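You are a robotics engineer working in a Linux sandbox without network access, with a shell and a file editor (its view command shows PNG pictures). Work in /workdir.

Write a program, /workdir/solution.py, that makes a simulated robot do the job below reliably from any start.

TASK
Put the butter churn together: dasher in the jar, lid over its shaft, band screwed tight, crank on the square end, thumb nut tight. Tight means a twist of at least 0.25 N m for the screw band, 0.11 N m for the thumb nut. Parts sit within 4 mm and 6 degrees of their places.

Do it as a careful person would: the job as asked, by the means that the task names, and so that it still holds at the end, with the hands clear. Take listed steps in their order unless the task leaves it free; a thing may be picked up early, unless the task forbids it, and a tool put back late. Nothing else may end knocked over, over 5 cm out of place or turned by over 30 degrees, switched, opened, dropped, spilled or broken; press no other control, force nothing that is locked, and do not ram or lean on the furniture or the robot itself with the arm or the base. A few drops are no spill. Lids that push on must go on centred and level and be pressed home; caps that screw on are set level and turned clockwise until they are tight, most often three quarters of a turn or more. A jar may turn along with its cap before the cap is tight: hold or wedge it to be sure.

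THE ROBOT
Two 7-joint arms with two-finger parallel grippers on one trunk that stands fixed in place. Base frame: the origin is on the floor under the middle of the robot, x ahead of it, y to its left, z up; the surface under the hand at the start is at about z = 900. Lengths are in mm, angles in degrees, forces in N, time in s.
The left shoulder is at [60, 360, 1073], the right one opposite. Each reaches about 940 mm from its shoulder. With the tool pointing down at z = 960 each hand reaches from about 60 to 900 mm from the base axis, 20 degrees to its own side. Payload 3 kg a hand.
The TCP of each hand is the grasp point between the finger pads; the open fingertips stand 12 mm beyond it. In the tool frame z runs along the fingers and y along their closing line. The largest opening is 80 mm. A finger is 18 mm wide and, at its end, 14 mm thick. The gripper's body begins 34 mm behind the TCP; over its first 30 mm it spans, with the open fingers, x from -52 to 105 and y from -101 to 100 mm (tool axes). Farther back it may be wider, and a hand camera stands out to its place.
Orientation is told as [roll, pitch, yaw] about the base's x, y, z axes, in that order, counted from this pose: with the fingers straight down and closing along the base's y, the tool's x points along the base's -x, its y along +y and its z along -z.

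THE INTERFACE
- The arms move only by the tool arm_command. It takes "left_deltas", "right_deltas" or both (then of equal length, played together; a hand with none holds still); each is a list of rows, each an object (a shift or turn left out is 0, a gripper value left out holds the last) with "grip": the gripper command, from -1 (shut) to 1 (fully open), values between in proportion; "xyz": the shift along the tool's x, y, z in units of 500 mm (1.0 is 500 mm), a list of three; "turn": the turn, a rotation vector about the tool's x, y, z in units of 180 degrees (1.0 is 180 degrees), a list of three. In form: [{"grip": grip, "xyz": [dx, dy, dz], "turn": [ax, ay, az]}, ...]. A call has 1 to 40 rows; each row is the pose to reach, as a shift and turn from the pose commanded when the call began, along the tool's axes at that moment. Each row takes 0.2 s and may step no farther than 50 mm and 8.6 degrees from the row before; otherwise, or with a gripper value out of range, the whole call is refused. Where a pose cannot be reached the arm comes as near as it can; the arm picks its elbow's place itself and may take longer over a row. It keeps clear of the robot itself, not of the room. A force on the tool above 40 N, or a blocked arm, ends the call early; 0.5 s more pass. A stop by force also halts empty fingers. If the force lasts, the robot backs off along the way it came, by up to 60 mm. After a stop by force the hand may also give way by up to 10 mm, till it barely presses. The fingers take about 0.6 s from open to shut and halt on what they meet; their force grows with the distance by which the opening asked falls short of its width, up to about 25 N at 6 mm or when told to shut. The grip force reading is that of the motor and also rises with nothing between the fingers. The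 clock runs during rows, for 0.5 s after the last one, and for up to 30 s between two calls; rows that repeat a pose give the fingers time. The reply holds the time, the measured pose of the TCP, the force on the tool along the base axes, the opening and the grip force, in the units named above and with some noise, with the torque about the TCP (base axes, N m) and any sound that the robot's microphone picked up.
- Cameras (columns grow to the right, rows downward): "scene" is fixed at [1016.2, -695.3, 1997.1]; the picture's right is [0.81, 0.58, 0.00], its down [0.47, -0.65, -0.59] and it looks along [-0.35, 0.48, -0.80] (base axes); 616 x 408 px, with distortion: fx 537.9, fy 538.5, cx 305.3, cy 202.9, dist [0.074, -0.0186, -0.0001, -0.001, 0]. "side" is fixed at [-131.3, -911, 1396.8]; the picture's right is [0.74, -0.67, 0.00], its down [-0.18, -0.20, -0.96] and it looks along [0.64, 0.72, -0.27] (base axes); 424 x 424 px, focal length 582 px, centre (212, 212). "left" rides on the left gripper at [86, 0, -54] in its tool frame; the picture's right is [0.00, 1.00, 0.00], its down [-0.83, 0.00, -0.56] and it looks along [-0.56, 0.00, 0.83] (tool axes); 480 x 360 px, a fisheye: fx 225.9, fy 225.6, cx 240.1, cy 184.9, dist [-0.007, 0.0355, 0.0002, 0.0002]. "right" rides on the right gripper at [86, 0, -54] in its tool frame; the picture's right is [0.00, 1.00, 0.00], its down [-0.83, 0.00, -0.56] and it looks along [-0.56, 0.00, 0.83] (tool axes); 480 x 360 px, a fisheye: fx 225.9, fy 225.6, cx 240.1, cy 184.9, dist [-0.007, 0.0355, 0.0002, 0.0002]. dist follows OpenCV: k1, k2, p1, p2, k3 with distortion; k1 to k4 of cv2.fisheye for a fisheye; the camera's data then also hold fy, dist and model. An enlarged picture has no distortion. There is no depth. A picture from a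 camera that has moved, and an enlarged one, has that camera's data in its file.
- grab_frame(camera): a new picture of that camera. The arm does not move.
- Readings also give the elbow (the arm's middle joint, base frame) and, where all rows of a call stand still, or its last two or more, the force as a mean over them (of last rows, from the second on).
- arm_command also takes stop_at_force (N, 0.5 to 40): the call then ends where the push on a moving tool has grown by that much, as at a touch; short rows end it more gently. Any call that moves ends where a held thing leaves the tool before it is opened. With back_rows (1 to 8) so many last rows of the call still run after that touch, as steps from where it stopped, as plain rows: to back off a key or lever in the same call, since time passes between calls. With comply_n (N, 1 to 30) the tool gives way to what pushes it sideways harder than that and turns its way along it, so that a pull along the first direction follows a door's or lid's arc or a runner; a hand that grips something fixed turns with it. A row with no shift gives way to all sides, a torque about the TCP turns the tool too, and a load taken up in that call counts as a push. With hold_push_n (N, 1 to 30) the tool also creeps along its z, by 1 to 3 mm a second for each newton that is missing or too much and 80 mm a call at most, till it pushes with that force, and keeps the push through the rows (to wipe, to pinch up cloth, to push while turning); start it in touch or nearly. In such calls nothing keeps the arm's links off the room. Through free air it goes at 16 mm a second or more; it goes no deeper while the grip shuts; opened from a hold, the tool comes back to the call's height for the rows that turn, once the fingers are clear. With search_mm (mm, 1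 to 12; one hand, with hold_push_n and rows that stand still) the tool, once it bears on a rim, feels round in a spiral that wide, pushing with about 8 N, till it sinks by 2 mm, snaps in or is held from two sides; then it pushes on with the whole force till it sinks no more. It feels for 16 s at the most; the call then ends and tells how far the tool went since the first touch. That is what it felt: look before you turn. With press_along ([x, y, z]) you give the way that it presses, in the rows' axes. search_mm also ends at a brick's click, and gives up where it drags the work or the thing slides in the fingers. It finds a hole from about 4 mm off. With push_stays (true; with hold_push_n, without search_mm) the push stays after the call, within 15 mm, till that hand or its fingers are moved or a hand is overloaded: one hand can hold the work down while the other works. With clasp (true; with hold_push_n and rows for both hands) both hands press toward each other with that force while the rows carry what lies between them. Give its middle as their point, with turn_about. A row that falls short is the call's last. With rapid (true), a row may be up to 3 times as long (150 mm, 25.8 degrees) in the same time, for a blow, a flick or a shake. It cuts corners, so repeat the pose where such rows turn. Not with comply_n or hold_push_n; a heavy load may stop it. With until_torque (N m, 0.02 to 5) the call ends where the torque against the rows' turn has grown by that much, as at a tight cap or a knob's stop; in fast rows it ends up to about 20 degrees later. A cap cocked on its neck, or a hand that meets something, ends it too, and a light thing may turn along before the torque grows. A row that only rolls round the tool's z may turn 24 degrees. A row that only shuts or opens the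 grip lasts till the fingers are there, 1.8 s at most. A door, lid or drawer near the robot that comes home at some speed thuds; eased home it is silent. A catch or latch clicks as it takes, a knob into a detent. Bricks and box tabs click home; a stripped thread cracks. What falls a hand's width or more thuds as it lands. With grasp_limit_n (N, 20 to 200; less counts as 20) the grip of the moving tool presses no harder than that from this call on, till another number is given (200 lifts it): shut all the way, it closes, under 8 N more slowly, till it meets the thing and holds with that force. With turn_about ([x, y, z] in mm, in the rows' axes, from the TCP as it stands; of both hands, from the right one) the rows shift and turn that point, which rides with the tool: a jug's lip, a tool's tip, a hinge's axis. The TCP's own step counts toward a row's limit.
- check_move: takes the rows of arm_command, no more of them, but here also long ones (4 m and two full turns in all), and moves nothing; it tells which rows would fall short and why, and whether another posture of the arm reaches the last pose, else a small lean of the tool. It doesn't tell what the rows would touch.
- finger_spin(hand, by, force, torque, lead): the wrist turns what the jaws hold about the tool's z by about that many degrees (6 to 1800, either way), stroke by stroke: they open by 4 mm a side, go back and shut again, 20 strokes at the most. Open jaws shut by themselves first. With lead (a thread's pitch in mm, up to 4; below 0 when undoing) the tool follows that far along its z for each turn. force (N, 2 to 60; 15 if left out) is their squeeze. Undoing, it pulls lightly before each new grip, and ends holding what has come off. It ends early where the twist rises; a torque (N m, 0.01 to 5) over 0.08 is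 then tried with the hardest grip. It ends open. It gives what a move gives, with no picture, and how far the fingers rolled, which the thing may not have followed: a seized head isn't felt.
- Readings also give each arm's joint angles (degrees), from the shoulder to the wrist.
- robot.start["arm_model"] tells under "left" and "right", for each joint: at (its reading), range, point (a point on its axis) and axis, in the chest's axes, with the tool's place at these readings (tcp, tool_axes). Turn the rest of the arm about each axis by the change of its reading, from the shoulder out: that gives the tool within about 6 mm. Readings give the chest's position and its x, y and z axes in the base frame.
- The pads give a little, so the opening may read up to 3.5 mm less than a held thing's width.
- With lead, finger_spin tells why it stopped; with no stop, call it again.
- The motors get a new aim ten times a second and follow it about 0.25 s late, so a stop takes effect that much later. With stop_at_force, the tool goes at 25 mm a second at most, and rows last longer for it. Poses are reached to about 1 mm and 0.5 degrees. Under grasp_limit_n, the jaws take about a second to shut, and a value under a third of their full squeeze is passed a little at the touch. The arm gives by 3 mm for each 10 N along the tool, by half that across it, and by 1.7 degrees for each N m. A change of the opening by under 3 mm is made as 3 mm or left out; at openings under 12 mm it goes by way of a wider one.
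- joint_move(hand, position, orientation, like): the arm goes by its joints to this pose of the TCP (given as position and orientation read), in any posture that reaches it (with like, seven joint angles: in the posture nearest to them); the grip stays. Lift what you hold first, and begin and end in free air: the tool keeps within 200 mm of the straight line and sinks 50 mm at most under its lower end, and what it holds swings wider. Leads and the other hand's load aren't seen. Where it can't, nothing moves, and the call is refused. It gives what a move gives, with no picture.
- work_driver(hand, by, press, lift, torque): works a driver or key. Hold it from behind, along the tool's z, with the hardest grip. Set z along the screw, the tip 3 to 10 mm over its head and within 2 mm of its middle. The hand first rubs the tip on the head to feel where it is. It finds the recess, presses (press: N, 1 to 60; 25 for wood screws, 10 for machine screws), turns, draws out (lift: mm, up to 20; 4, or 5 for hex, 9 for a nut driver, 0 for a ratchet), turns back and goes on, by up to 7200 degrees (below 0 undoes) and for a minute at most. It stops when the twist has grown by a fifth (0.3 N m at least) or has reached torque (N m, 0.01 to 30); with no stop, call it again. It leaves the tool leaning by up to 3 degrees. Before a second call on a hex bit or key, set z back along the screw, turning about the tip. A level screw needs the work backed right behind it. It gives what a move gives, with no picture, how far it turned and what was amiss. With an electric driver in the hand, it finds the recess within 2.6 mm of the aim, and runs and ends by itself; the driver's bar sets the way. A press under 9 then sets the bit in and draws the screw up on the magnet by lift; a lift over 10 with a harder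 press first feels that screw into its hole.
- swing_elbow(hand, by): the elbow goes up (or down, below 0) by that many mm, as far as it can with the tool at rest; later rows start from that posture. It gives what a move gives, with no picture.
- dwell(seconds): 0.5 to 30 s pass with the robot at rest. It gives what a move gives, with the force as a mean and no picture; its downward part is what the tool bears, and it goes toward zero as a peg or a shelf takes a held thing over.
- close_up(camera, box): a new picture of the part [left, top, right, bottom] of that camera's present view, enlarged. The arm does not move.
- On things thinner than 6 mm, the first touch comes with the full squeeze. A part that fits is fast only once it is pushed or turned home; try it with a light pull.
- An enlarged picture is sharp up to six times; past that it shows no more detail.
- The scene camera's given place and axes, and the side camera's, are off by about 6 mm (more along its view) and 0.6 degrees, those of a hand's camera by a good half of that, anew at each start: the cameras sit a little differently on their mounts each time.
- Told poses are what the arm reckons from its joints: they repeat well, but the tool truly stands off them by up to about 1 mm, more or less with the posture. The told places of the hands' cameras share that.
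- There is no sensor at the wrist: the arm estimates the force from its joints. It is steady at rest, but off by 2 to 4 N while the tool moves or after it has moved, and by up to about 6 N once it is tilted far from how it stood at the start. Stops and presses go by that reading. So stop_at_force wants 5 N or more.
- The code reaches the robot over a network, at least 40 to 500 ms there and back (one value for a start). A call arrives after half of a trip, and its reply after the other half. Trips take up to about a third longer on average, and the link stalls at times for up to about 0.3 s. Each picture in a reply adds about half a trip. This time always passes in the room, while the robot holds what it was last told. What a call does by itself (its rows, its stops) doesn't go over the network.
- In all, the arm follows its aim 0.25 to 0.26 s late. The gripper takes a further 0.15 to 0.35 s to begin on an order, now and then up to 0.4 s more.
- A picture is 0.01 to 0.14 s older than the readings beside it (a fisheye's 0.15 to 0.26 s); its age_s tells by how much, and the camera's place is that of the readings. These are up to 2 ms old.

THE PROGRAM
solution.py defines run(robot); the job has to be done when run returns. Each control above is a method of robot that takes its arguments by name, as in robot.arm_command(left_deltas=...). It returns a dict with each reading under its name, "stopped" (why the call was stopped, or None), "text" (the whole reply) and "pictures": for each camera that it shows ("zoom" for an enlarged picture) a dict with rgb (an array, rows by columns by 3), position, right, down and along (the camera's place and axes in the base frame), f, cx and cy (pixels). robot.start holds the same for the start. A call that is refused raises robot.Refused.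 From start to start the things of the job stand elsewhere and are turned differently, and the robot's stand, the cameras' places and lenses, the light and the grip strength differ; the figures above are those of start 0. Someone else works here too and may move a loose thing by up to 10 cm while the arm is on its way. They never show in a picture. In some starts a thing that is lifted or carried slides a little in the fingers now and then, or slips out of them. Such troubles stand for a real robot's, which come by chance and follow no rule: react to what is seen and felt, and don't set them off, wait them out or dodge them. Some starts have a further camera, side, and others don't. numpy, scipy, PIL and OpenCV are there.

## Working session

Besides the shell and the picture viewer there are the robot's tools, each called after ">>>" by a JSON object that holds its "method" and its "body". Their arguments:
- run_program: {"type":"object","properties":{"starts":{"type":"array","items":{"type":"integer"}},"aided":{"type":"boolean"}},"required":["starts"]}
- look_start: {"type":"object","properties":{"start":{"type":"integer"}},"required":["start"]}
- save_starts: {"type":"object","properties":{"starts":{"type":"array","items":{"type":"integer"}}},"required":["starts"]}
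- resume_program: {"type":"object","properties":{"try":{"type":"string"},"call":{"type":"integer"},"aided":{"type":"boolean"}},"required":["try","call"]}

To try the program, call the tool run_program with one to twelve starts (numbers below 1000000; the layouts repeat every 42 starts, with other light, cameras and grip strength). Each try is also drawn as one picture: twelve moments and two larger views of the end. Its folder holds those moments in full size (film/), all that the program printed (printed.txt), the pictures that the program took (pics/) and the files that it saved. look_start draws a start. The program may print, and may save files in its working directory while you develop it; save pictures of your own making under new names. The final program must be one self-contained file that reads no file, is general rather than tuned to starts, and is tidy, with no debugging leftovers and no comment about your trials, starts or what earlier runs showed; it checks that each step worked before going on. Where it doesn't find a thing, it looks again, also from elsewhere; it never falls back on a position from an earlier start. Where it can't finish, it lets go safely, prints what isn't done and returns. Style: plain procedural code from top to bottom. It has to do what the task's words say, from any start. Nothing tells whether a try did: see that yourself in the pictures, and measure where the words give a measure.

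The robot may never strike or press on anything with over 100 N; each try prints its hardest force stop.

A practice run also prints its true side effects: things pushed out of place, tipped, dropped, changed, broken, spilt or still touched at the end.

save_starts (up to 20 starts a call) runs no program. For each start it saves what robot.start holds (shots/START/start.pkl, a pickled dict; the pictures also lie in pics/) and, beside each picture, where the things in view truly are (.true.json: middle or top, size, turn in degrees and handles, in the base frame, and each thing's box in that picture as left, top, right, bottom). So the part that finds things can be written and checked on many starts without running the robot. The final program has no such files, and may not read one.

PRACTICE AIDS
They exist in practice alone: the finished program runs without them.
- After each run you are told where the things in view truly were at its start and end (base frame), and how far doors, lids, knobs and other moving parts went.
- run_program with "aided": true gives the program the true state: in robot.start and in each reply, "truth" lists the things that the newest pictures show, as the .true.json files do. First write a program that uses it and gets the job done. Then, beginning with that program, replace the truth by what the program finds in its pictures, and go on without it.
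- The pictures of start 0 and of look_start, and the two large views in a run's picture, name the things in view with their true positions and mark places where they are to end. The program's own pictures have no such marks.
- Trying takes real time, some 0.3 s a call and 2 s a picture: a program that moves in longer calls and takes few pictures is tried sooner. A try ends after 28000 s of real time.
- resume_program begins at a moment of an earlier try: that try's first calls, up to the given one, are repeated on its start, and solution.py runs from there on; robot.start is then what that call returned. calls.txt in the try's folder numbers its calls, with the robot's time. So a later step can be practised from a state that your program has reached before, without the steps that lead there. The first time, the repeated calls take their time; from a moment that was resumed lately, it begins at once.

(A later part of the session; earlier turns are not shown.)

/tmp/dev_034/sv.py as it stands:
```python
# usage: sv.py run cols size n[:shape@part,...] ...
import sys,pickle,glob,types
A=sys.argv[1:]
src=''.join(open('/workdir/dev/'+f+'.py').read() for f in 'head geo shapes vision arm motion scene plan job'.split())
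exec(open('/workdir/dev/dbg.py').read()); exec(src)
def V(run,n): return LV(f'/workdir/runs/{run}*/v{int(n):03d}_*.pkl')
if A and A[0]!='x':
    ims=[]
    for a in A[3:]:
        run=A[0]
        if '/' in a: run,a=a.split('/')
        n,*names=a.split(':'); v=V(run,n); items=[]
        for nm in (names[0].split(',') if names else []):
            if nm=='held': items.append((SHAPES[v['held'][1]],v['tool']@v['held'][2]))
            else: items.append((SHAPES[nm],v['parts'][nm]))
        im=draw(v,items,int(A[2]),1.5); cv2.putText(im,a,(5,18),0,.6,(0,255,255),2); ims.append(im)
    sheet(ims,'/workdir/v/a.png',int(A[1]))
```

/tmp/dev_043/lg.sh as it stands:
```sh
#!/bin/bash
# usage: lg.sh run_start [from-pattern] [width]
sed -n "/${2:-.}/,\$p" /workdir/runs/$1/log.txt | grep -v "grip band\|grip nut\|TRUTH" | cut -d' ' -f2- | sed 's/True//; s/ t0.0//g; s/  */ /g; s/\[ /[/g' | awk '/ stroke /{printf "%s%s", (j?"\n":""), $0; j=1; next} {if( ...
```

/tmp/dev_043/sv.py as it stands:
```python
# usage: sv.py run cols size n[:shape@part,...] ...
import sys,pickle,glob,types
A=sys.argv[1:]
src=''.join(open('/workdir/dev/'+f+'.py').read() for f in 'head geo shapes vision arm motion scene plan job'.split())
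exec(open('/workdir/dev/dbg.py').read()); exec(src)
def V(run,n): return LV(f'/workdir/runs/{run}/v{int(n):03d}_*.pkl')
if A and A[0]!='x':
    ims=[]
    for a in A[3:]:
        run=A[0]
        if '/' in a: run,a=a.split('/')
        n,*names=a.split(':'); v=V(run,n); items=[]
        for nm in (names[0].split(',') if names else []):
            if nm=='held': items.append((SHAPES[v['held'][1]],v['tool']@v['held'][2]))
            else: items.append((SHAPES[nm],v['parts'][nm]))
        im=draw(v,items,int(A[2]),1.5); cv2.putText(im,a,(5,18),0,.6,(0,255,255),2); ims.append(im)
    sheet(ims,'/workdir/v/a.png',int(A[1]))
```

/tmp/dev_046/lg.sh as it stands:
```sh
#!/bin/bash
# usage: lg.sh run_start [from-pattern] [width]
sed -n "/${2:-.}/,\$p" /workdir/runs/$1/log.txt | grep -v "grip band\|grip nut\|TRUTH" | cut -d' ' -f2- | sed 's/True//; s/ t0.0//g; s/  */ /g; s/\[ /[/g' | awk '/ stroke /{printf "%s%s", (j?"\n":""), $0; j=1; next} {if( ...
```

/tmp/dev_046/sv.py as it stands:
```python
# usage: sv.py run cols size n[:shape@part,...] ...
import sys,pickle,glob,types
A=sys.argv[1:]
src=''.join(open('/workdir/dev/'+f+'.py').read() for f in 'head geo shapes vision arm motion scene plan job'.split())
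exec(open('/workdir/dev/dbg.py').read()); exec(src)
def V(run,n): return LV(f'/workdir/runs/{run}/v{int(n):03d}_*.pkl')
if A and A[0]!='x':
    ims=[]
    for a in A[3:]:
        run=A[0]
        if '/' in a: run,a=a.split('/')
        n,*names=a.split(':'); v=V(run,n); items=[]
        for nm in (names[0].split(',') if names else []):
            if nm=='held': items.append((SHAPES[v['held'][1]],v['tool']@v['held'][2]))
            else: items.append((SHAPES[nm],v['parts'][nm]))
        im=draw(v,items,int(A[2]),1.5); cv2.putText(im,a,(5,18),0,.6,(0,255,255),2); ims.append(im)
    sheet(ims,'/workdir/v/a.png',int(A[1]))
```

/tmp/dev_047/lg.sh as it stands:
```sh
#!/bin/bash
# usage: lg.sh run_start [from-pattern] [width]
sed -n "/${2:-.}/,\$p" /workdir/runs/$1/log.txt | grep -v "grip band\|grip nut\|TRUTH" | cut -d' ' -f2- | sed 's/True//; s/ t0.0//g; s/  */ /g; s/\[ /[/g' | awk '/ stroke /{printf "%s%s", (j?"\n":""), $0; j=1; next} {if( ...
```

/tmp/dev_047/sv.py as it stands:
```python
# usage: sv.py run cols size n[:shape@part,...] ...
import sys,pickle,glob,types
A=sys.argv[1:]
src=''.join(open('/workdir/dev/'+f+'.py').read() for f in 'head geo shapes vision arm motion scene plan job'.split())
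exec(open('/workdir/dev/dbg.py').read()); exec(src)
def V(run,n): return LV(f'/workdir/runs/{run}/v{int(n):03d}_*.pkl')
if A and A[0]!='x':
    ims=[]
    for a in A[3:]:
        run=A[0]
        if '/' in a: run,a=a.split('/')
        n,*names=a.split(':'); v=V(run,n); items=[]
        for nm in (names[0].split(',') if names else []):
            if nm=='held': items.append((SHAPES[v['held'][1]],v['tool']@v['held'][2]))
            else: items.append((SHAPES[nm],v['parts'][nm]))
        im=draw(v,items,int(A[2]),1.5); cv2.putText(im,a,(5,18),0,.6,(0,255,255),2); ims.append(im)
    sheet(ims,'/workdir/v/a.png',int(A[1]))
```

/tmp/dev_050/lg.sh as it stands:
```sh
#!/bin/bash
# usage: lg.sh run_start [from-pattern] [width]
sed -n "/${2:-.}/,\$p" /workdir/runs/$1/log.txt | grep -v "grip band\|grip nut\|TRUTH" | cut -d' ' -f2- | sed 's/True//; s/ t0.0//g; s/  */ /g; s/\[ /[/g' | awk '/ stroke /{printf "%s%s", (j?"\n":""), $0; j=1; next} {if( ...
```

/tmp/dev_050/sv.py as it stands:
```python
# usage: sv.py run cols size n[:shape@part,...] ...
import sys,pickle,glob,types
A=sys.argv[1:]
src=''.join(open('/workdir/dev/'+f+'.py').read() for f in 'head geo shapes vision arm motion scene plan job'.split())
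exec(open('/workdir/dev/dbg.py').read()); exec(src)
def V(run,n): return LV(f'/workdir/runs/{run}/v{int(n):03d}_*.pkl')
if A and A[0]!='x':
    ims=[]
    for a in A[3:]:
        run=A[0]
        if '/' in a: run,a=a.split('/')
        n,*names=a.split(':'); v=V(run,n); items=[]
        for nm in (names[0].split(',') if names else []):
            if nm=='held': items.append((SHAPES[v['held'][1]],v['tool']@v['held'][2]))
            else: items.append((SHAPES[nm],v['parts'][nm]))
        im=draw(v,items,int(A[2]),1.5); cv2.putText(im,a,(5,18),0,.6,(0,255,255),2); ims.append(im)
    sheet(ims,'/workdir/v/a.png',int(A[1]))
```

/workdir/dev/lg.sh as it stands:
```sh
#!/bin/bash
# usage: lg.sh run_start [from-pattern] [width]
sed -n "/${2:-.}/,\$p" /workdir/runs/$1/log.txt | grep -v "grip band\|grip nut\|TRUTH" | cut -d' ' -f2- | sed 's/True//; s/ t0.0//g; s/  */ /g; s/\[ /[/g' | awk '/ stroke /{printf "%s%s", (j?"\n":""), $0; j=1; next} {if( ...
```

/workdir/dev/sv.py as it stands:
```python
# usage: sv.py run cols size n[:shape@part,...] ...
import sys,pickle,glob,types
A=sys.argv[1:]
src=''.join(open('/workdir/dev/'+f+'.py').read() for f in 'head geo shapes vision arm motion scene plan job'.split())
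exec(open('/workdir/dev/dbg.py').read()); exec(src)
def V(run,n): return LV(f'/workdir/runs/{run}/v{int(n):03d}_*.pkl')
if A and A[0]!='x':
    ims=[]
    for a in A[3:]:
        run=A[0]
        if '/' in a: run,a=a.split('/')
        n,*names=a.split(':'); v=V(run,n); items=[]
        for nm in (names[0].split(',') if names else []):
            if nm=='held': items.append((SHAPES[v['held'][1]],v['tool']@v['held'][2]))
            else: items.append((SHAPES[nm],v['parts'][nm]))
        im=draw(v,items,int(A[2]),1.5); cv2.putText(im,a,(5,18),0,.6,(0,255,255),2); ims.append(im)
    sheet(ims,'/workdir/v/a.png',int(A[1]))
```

```bash
cd /workdir/dev; ./lg.sh 052_start69 "PLAN turn band" 190 | sed -n 1,50p; echo;  ./lg.sh 052_start66 "PLAN turn band" 190 | sed -n 1,50p
```

```text
c114 v52 PLAN turn band right -50 -60.00 60 110 82 190
c117 v53 follow band (711.0 1.6 1041.1 y8.7) 0.95
c119 v54 follow band (711.4 0.3 1042.4 y8.7) 0.93
c121 v55 follow band (711.8 0.5 1042.3 y8.7) 0.94
c121 v55 pointer (712.7 0.8 907.5 y28.9) {0.7 -0.2 0.2 y94 t0}
c124 v55 stroke 60 [-2.24 -0.24 -0.27 -60.28] [3.4 0.2 2.2] 0.04 rel 210 jar -72 67.40 [1.8 1.4 -0.9] o0.06 d-0.02 | (712.7 0.7 1041.9 y8.7) 0.95
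c127 v56 pointer (712.3 2.7 907.6 y26.4) {0.3 0.7 0.4 y95 t0}
c130 v56 stroke 60 [-2.29 1.69 -0.65 -59.92] [1.8 0.1 -4.1] 0.14 rel 152 jar -74 67.90 [1.2 1.2 -0.3] o0.10 d0.04 | (713.6 0.9 1041.1 y8.7) 0.95
c133 v57 pointer (713.3 1.1 907.9 y19.4) {0.3 0.1 0.7 y90 t0}
c136 v57 stroke 60 [-2. 0.37 -0.23 -60.05] [3.8 3. 3.1] 0.00 rel 98 jar -79 67.70 [0.9 0.9 0.2] o0.02 d-0.02 | (715.8 1.5 1040.8 y8.7) 0.94
c139 v58 pointer (715.9 2.5 907.8 y13.9) {0.9 -0.5 0.5 y90 t0}
c142 v58 stroke 60 [-1.99 -0.37 -0.17 -60.03] [3.1 1.7 1.7] 0.14 rel 42 jar -84 67.70 [0.7 1.3 -0.4] o0.15 d-0.01 | (717.8 3.0 1040.1 y8.7) 0.95
c145 v59 pointer (717.9 4.0 907.7 y10.4) {0.9 0.0 0.4 y92 t0}
c148 v59 stroke 60 [-2.04 -0.07 -0.69 -60.23] [3.2 0.9 4.6] 0.03 rel 350 jar -92 67.90 [0.5 0.9 -0.1] o0.03 d0.00 | (719.3 4.7 1038.8 y8.7) 0.95
c151 v60 pointer (719.2 6.2 907.9 y26.5) {0.2 0.2 0.7 y115 t0}
c154 v60 stroke 60 [-2.1 0.37 -0.38 -60.17] [1.3 0. -2.1] 0.15 rel 292 jar -94 67.40 [1.1 1.4 -0.2] o0.07 d0.08 | (720.2 5.7 1038.6 y8.7) 0.95
c157 v61 pointer (720.7 6.9 907.7 y8.2) {0.7 -0.1 0.4 y100 t0}
c162 v61 press [-0.83 -0.37 -6.21] [-2.3 1.4 30.8]
c165 v61 stroke 12 [-0.35 -0.56 0.49 -11.81] [-0.6 1.4 3.9] 0.09 rel 280 jar -94 67.70 [-2.5 1.8 30.8] o0.20 d-0.11
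c170 v61 stroke 12 [-0.35 -0.66 0.59 -11.88] [1.7 -0.5 4.5] 0.19 rel 268 jar -94 67.70 [-1.4 2.6 31. ] o0.15 d0.04
c175 v61 stroke 12 [-0.45 -0.66 0.19 -11.85] [0. -1.8 2.6] 0.15 rel 256 jar -94 68.20 [-2.2 1.8 30.1] o0.15 d0.00
c180 v61 stroke 12 [-0.65 0.04 -0.31 -11.75] [2.2 3.2 2.2] 0.10 rel 244 jar -94 67.40 [-2.7 1.7 30.2] o0.04 d0.06
c185 v61 stroke 12 [-0.35 -0.16 0.79 -12.15] [0.2 0.4 2.9] 0.10 rel 232 jar -94 67.90 [-2.5 1.7 30.2] o0.17 d-0.07
c190 v61 stroke 12 [-0.25 -0.56 -0.01 -11.88] [1. -1.2 3.6] -0.09 rel 220 jar -94 67.90 [-3.4 2.2 30.7] o-0.04 d-0.05
c195 v61 stroke 12 [-0.35 -0.16 0.19 -11.92] [0.1 -1.6 5.4] 0.17 rel 208 jar -94 67.70 [-2.4 2. 30.1] o-0.04 d0.21
c200 v61 stroke 12 [-0.15 -0.36 -0.81 -11.87] [1.2 0.1 0.9] 0.28 rel 197 jar -94 67.90 [-3.1 2.3 30.6] o0.17 d0.11
c205 v61 stroke 12 [-0.25 -0.86 0.09 -12.11] [1.9 -1.9 2. ] 0.15 rel 185 jar -94 67.90 [-2.4 1.6 30.2] o0.20 d-0.05
c210 v61 stroke 12 [0.05 -0.56 0.39 -11.65] [-2.1 -4. 2.8] 0.03 rel 174 jar -94 67.90 [-2. 1.3 29.8] o0.20 d-0.17
c212 v61 SETBACK the band does not get tight 
c247 v77 survey crank 670,-161 0.62 nut 604,-199 0.65 jar 712,10 0.47
c247 v77 CHECKPOINT recover_band
c247 v77 PLAN turn band right -50 -60.00 60 90 82 190
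c250 v78 follow band (711.7 9.3 1037.7 y8.7) 0.97
c252 v79 follow band (712.5 9.0 1037.2 y8.7) 0.89
c254 v80 follow band (712.5 9.1 1037.4 y8.7) 0.93
c254 v80 pointer (713.5 9.2 907.4 y-14.9) {0.5 0.2 0.2 y91 t0}
c257 v80 stroke 60 [-2.35 -0.9 0.03 -60.08] [5.4 0.7 1.2] 0.18 rel 170 jar -173 67.70 [0.7 0.3 0.5] o0.18 d0.00 | (712.9 8.9 1037.1 y8.7) 0.93
c260 v81 pointer (713.4 8.5 907.3 y12.9) {0.4 0.5 0.1 y180 t0}
c263 v81 stroke 60 [-2.17 -0.2 -0.73 -59.98] [1.3 -2.9 0.8] 0.35 rel 170 jar 128 68.20 [0.9 0.1 -0.2] o0.37 d-0.02 | (712.7 8.3 1037.4 y8.7) 0.94
c266 v82 pointer (712.5 7.9 907.1 y46.4) {0.5 -0.1 -0.1 y-88 t0}
c271 v82 press [0.02 0.47 -5.42] [0.6 1.9 29. ]
c274 v82 stroke 12 [-0.7 -1.1 -0.05 -11.3 ] [2.3 -1.3 1. ] 0.72 rel 167 jar 124 67.90 [1. 1.3 28.6] o0.10 d0.62
c279 v82 stroke 12 [-0.3 0.2 -0.45 -11. ] [-1.7 -0.2 0.8] 0.55 rel 166 jar 114 67.70 [0. 0.8 30.4] o0.06 d0.49 | (712.8 4.7 1037.6 y8.7) 0.94
c283 v83 pointer (712.8 4.3 906.9 y33.9) {0.8 1.3 -0.4 y-88 t1}
c285 v83 CHECKPOINT tighten_band_
c285 v83 PLAN crank right 17 [670. -161. 917. 26. 15.] [712. 4. 1095. 24. 15.] [28. 16.]
c288 v84 see crank (670.5 -163.6 901.0 y38.6) 0.85 {-0.2 -1.6 1.0 y-0 t0}
c290 v85 see crank (670.4 -163.6 901.1 y38.6) 0.58 {-0.3 -1.7 1.1 y-0 t0}
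c292 v86 see crank (671.7 -162.1 899.9 y38.7) 0.79 {0.9 -0.1 -0.1 y-0 t0}
c293 v86 grip crank 18.70 41.40

c165 v74 PLAN turn band left -50 130.00 140 -110 82 190
c169 v75 follow band (582.8 159.7 1041.6 y41.7) 0.85
c171 v76 follow band (583.1 159.9 1041.8 y41.7) 0.85
c173 v77 follow band (583.1 159.9 1042.0 y41.7) 0.92
c173 v77 pointer (584.5 159.0 907.7 y35.2) {0.5 -1.0 0.4 y-165 t0}
c176 v77 stroke 140 [3.96 -1.98 -1.57 -139.95] [2.7 2.6 -0.5] 0.21 rel 115 jar 2 68.30 [2.1 1.1 2.1] o0.16 d0.05 | (582.3 160.8 1040.9 y41.7) 0.92
c179 v78 pointer (583.3 160.0 907.7 y54.5) {0.3 -1.0 0.5 y-136 t0}
c182 v78 stroke 140 [3.84 -2.47 -0.9 -139.92] [1.1 0.6 -1.7] 0.07 rel 340 jar -3 67.80 [2. 1.4 2.5] o0.12 d-0.05 | (581.3 161.4 1039.2 y41.7) 0.91
c185 v79 pointer (581.5 161.2 907.1 y93.5) {-0.5 0.2 -0.1 y-92 t0}
c190 v79 press [0.45 -0.29 -5.15] [2.4 -4.5 29.4]
c193 v79 stroke 12 [0.33 -0.78 0.58 -11.97] [1.6 -0.5 3.6] 0.28 rel 329 jar -3 67.80 [3.5 -5.2 28.1] o0.02 d0.26
c198 v79 stroke 12 [0.43 -0.68 0.48 -11.88] [5.8 -0.9 2.1] -0.13 rel 318 jar -3 68.00 [2.2 -5. 30.3] o-0.05 d-0.08
c203 v79 stroke 12 [0.43 -0.38 0.38 -12.02] [1.4 -0.4 3.7] 0.31 rel 305 jar -3 68.30 [1.8 -5.3 30.4] o0.04 d0.27
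c208 v79 stroke 12 [0.33 0.32 -0.02 -11.92] [4. 0. 1.6] 0.15 rel 294 jar -3 67.80 [1.9 -4.9 30.6] o-0.02 d0.17
c213 v79 stroke 12 [0.23 -0.28 0.08 -11.87] [3.4 -2. 3.8] 0.08 rel 282 jar -3 68.30 [2.7 -5.7 31.2] o0.25 d-0.17
c218 v79 stroke 12 [0.33 -0.28 -0.72 -11.75] [2.2 -2. 0.2] 0.11 rel 270 jar -3 68.00 [3.7 -4.7 30.6] o-0.05 d0.16
c223 v79 stroke 12 [0.33 0.02 0.38 -11.98] [2.4 -1.3 3.1] 0.05 rel 258 jar -3 67.80 [3.1 -5.5 29.7] o0.07 d-0.02
c228 v79 stroke 12 [0.33 0.12 -0.62 -11.72] [4.5 0.2 -0.6] 0.06 rel 246 jar -3 68.30 [2.6 -5.2 27.9] o0.02 d0.04
c233 v79 stroke 12 [0.33 -0.28 0.28 -12.02] [-1.9 1.8 3. ] 0.29 rel 235 jar -3 68.00 [1.4 -4.9 31.7] o0.06 d0.23
c238 v79 stroke 12 [0.63 0.42 0.38 -12.02] [-0.3 -1.3 4.4] -0.09 rel 223 jar -3 68.00 [1.8 -5.1 30.9] o0.01 d-0.10
c240 v79 SETBACK the band does not get tight 
c276 v95 survey crank 609,-7 0.68 nut 621,58 0.63 jar 591,153 0.48
c276 v95 CHECKPOINT recover_band
c276 v95 PLAN turn band left -50 130.00 140 -90 82 190
c280 v96 follow band (589.6 153.0 1037.2 y41.7) 0.87
c282 v97 follow band (589.7 153.0 1037.4 y41.7) 0.84
c284 v98 follow band (590.1 153.0 1037.7 y41.7) 0.90
c284 v98 pointer (589.6 153.8 906.9 y138.2) {-0.4 -0.2 -0.4 y-47 t0}
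c287 v98 stroke 140 [2.96 -2.06 -0.48 -139.98] [3.5 1.5 1. ] 0.16 rel 150 jar -111 67.80 [2.5 0.4 1.4] o0.20 d-0.04 | (590.1 153.9 1037.3 y41.7) 0.89
c290 v99 pointer (591.5 153.8 906.9 y-176.4) {-0.5 -0.2 -0.3 y88 t0}
c293 v99 stroke 140 [3.47 -1.74 -0.86 -139.98] [2.7 1.7 -2.9] 0.26 rel 150 jar 110 68.30 [2.7 -1.3 0.8] o-0.21 d0.47 | (588.4 154.0 1037.2 y41.7) 0.91
c296 v100 pointer (587.7 153.3 907.0 y137.0) {-0.3 0.3 -0.3 y179 t0}
c301 v100 press [-0.42 -0.09 -4.99] [-0.7 -4.2 29.8]
c304 v100 stroke 12 [1.05 0.54 0.28 -11.25] [5. 1.5 2.7] 0.39 rel 147 jar 110 67.80 [-2.6 -4.6 30.9] o0.15 d0.24
c309 v100 stroke 12 [0.55 0.24 0.68 -10.47] [0.8 -1.6 2.5] 0.86 rel 146 jar 101 68.00 [-0.5 -2.7 30.4] o0.02 d0.84
c314 v100 stroke 12 [0.75 0.54 0.68 -10.82] [3. 2.1 0.3] 0.72 rel 145 jar 98 67.80 [-0.1 -3.4 30.1] o0.02 d0.70 | (588.8 156.8 1037.4 y41.7) 0.94
c318 v101 pointer (588.1 157.1 906.9 y124.7) {0.1 0.1 -0.4 y178 t0}
c320 v101 CHECKPOINT tighten_band_
c320 v101 PLAN crank right 15 [608. -7. 917. 15. 30.] [587. 156. 1096. 45. 30.] [19. 42.]
c323 v102 see crank (608.2 -7.1 901.4 y5.4) 0.86 {-0.7 -0.6 1.4 y0 t0}
c325 v103 see crank (608.9 -7.1 900.7 y5.2) 0.80 {0.0 -0.7 0.7 y0 t0}
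c327 v104 see crank (609.2 -7.2 900.6 y5.2) 0.76 {0.2 -0.7 0.6 y0 t0}
c328 v104 grip crank 18.80 25.40
c332 v105 held crank [0.1 -0. 0.1 0.1 -0. -0.1] [1.4 0. -0.1 0.1 0.1 -0.1] 0.83 0.83 {0.0 -0.3 0.8 y-0 t0} {1.0 0.7 0.6 y-0 t0}
c335 v107 see churn (589.2 156.1 902.0 y-0.0) 0.62 {0.2 0.1 2.0 y-98 t0}
c335 v107 see dasher (588.3 156.6 908.2 y124.8) 0.80 {0.3 -0.4 1.0 y178 t0}
c337 v108 held crank [0.1 -0.1 -0. 0. 0. 0. ] [1.1 -0. 0.3 -0. -2.5 -0. ] 0.83 0.69 {-0.2 0.0 0.4 y-0 t0} {-0.2 0.1 1.9 y-0 t0}
c338 v109 see dasher (588.3 156.5 908.4 y129.3) 0.72 {0.3 -0.5 1.1 y-178 t0}
c339 v109 lower -0.30 [2.1 -3.6 0.3] 18.80
c344 v111 seated crank (587.7 156.4 1081.6 y36.4 t4.0) 0.78 over 0.6 {-0.4 -0.4 2.6 y-1 t7}
```

```bash
cd /workdir/dev; ./lg.sh 052_start63 "CHECKPOINT tighten_band" 190 | grep -v "see crank\|rests\|examine" | sed -n 1,48p; python3 sv.py 052_start103 4 400 93:dasher 94:dasher 96:dasher 121:dasher 052_start69/59:dasher 052_start69/60:dasher 052_start66/78:dasher 052_start66/79:dasher
```

```text
c201 v66 CHECKPOINT tighten_band_
c201 v66 PLAN crank right relay 43 [740. -126. 933. 120. -30.] [573. 230. 933. 221. -30.] [22. 29.]
c209 v69 grip crank 16.20 21.30
c214 v69 lower 0.20 [-0.7 -0.8 0.2] 16.20
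c219 v69 CHECKPOINT run_errand_crank
c219 v69 PLAN crank left 12 [584. 175. 917. -89. -15.] [608. 24. 1095. -96. -15.] [30. 29.]
c227 v72 grip crank 18.90 21.40
c231 v73 held crank [0. 0.1 -0.1 0.1 -0.4 0.6] [0.1 0.1 -0.1 0.1 -0.4 0.6] 0.89 0.89 {-0.3 -1.3 -0.9 y0 t0} {-0.3 -1.3 -1.0 y0 t0}
c234 v75 see churn (607.5 24.0 898.4 y0.0) 0.80 {-0.5 -2.0 -1.6 y69 t0}
c234 v75 see dasher (602.5 26.4 906.8 y97.5) 0.49 {-6.5 0.4 -0.5 y4 t1}
c236 v76 held crank [0. 0. 0. 0.1 -0.1 -0. ] [0. 0. 0. 0.2 -0.1 -0.1] 0.88 0.88 {-0.8 -0.8 -0.2 y1 t0} {-0.8 -0.8 -0.2 y1 t0}
c237 v77 see dasher (602.6 26.4 906.9 y96.5) 0.49 {-6.4 0.4 -0.4 y2 t1}
c238 v77 lower 24.90 [-0.3 -1. 1.6] 18.90
c239 v77 lower 24.90 [-0.4 -0.5 0.3] 18.90
c242 v78 held crank [0.1 0. -0. 0.1 -0.2 -0. ] [0.1 0. -0. 0.2 -0.2 -0.1] 0.89 0.89 {-0.9 -1.2 -0.3 y0 t0} {-0.9 -1.2 -0.3 y-0 t0}
c245 v80 see churn (607.5 24.4 898.4 y0.0) 0.84 {-0.5 -1.6 -1.6 y69 t0}
c245 v80 see dasher (602.9 26.6 906.9 y86.9) 0.46 {-6.1 0.6 -0.4 y-7 t0}
c247 v81 held crank [0. 0. 0. 0.1 -0.1 -0.1] [0. 0. -0. 0.2 -0.1 -0.1] 0.88 0.88 {-0.8 -0.6 -0.1 y-0 t0} {-0.8 -0.6 -0.1 y-0 t0}
c248 v82 see dasher (605.1 25.9 906.9 y92.0) 0.42 {-3.9 -0.1 -0.3 y-2 t0}
c248 v82 SETBACK the dasher is not where it was 
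c253 v82 lower 0.40 [-0.5 -0.3 1. ] 18.90
c290 v98 survey crank 586,175 0.69 nut 689,118 0.59 jar 609,25 0.45
c298 v101 CHECKPOINT recover_crank
c298 v101 PLAN crank left 12 [585. 175. 916. -91. -0.] [609. 25. 1094. -103. 0.] [30. 43.]
c306 v104 grip crank 18.90 21.70
c310 v105 held crank [-0.1 0.1 -0.3 0.1 0.1 -0.3] [0. 0.1 -0.4 0.1 0.1 -0.3] 0.76 0.75 {-1.0 -0.9 -0.5 y1 t0} {-1.0 -0.9 -0.6 y1 t0}
c313 v107 see churn (607.6 24.7 900.8 y0.0) 0.57 {-0.4 -1.3 0.8 y69 t0}
c313 v107 see dasher (608.2 24.1 907.6 y90.5) 0.70 {-0.8 -1.9 0.3 y-3 t0}
c315 v108 held crank [0. 0. -0. 0.1 0. -0. ] [-0. 0.1 0. 0.2 0.2 -0. ] 0.77 0.77 {-0.1 -0.6 0.2 y1 t0} {-0.1 -0.6 0.3 y1 t0}
c316 v109 see dasher (608.2 24.1 907.7 y90.3) 0.70 {-0.8 -1.9 0.5 y-4 t0}
c317 v109 lower -0.30 [-1.7 -2.2 1.4] 18.90
c322 v111 seated crank (608.1 24.0 1079.8 y90.6 t4.6) 0.83 over -0.5 {-0.9 -1.2 0.6 y-0 t7}
c323 v111 CHECKPOINT run_errand_crank
c323 v111 PLAN nut left 2 [689. 119. 917. -110. 15.] [608. 25. 1116. -105. 15.] [30. 39.]
c326 v112 see nut (687.4 118.0 900.7 y5.0) 0.75 {-0.6 -1.0 0.7 y-104 t0}
c328 v113 see nut (687.2 117.6 899.8 y5.0) 0.75 {-0.8 -1.4 -0.2 y-104 t0}
c331 v113 SETBACK something is in the way of the left hand 
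c366 v129 survey nut 688,118 0.57 jar 609,22 0.44
c374 v132 CHECKPOINT recover_nut
c374 v132 PLAN nut left 5 [689. 119. 917. -120. 30.] [608. 22. 1118. 10. 30.] [30. 32.]
c377 v133 see nut (686.9 117.5 899.4 y0.0) 0.78 {-1.1 -1.5 -0.6 y-109 t0}
c379 v134 see nut (687.2 117.7 899.8 y-0.0) 0.69 {-0.8 -1.3 -0.2 y-109 t0}
c381 v135 see nut (687.5 117.9 900.0 y0.0) 0.75 {-0.5 -1.1 0.0 y-109 t0}
c386 v136 held nut [-0. -0.1 0. -0. -0.1 -0. ] [0.6 -0. 0. -0. -0.8 -0. ] 0.78 0.79 {-0.3 -0.9 -0.0 y-110 t0} {0.3 -0.8 -0.1 y-110 t0}
c389 v138 see churn (607.2 22.0 901.3 y-5.0) 0.48 {-0.8 -1.0 1.3 y63 t0}
c389 v138 see dasher (607.1 22.9 907.8 y90.3) 0.85 {0.1 2.9 0.5 y4 t2}
c391 v139 held nut [-0. -0. 0. -0. 0. 0.] [0.7 -0. -0. -0. -0.5 -0. ] 0.80 0.80 {0.0 0.1 0.1 y-110 t0} {0.7 0.2 0.0 y-110 t0}
c392 v140 see dasher (607.1 23.0 907.7 y90.3) 0.81 {0.1 3.0 0.4 y4 t2}
```

View /workdir/v/a.png

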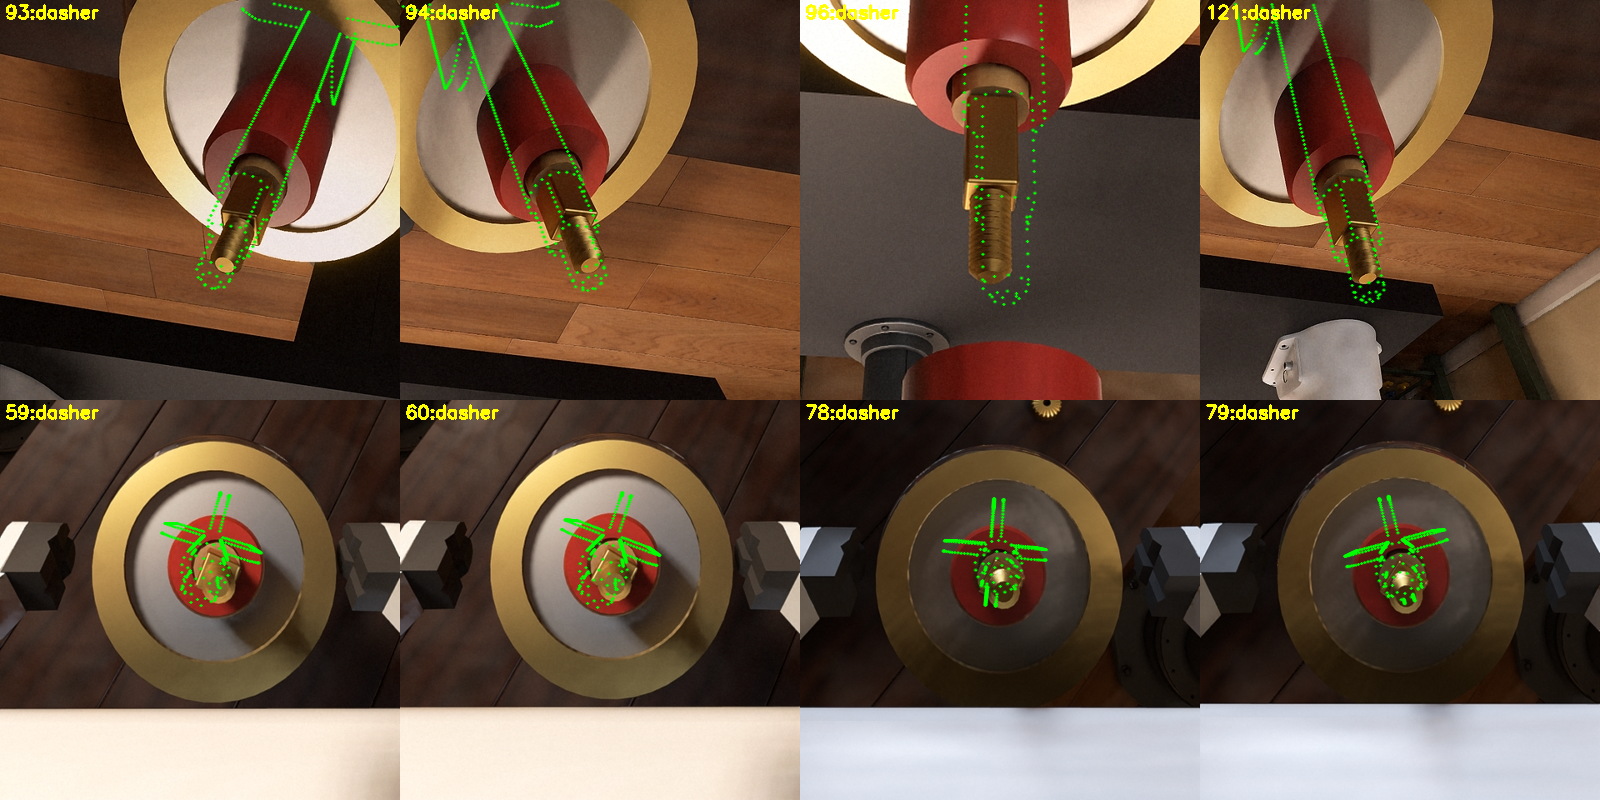

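```bash
cd /workdir/dev; grep -h pointer ../runs/052_start103/log.txt | cut -c1-100 | head -14; grep -E "^c3(2[89]|3[0-3]) " ../runs/052_start63/joints.txt | cut -c1-130; python3 sv.py 052_start63 4 400 74:dasher 75 75:dasher 77:dasher 112:nut 113:nut 052_start69/60 052_start66/78
```

```text
350 c188 v80 pointer (571.9 5.5 911.5 y70.0 t0.0) {-1.1 0.5 4.2 y-85 t0}
363 c194 v81 pointer (571.7 4.3 912.0 y58.7 t0.0) {-1.3 0.3 4.8 y-84 t0}
376 c200 v82 pointer (572.6 5.2 912.3 y58.1 t0.0) {-1.4 1.2 5.0 y-66 t0}
391 c206 v83 pointer (572.8 4.4 912.6 y35.1 t0.0) {-1.2 0.4 5.3 y-76 t0}
404 c212 v84 pointer (573.5 5.4 912.5 y0.8 t0.0) {-1.5 1.4 5.3 y-101 t0}
450 c239 v85 pointer (576.7 0.9 911.8 y2.3 t0.0) {-0.3 0.9 4.6 y-90 t0}
985 c517 v191 pointer (578.3 0.5 1080.5 y-177.9 t7.0) 0.88 {0.7 -0.7 0.0 y0 t7}
1004 c525 v193 pointer (578.8 0.3 1080.4 y178.3 t7.0) 0.89 {0.3 -0.8 -0.1 y0 t7}
1022 c533 v195 pointer (579.0 0.3 1080.6 y177.8 t7.0) 0.87 {0.5 -0.6 0.1 y-0 t7}
1040 c541 v197 pointer (578.7 0.3 1080.6 y177.2 t6.9) 0.87 {0.2 -0.3 0.2 y0 t7}
1058 c549 v199 pointer (579.0 0.0 1080.6 y177.1 t7.0) 0.88 {0.4 -0.4 0.2 y0 t7}
1076 c557 v201 pointer (579.3 0.2 1080.7 y176.1 t7.0) 0.88 {0.8 -0.7 0.2 y0 t7}
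1093 c565 v203 pointer (579.2 0.4 1080.5 y177.2 t7.1) 0.87 {0.6 -0.2 -0.0 y-1 t7}
1111 c573 v205 pointer (579.5 0.3 1080.6 y175.8 t7.1) 0.88 {1.0 -0.6 0.1 y-0 t7}
c329 left [692.9, 123.1, 943.9, -109.8, 14.9, 1.3] [6.2, 30.0, 13.0, 97.1, 10.6, 53.3, -98.5]
c330 left [693.8, 121.0, 931.5, -109.8, 14.9, 1.5] [6.3, 31.3, 13.1, 97.2, 10.4, 51.8, -98.6]
c331 left [694.2, 120.7, 931.6, -109.8, 15.0, 1.4] [6.2, 31.4, 13.2, 97.0, 10.4, 52.0, -98.5]
c332 left [694.1, 121.0, 931.4, -109.6, 15.0, 1.2] [6.2, 31.5, 13.2, 96.8, 10.4, 52.2, -98.4]
c333 right [379.8, -499.8, 1229.9, 45.1, 0.3, -0.0] [-21.8, -37.5, -1.4, 130.4, -0.6, 87.0, -67.9]
```

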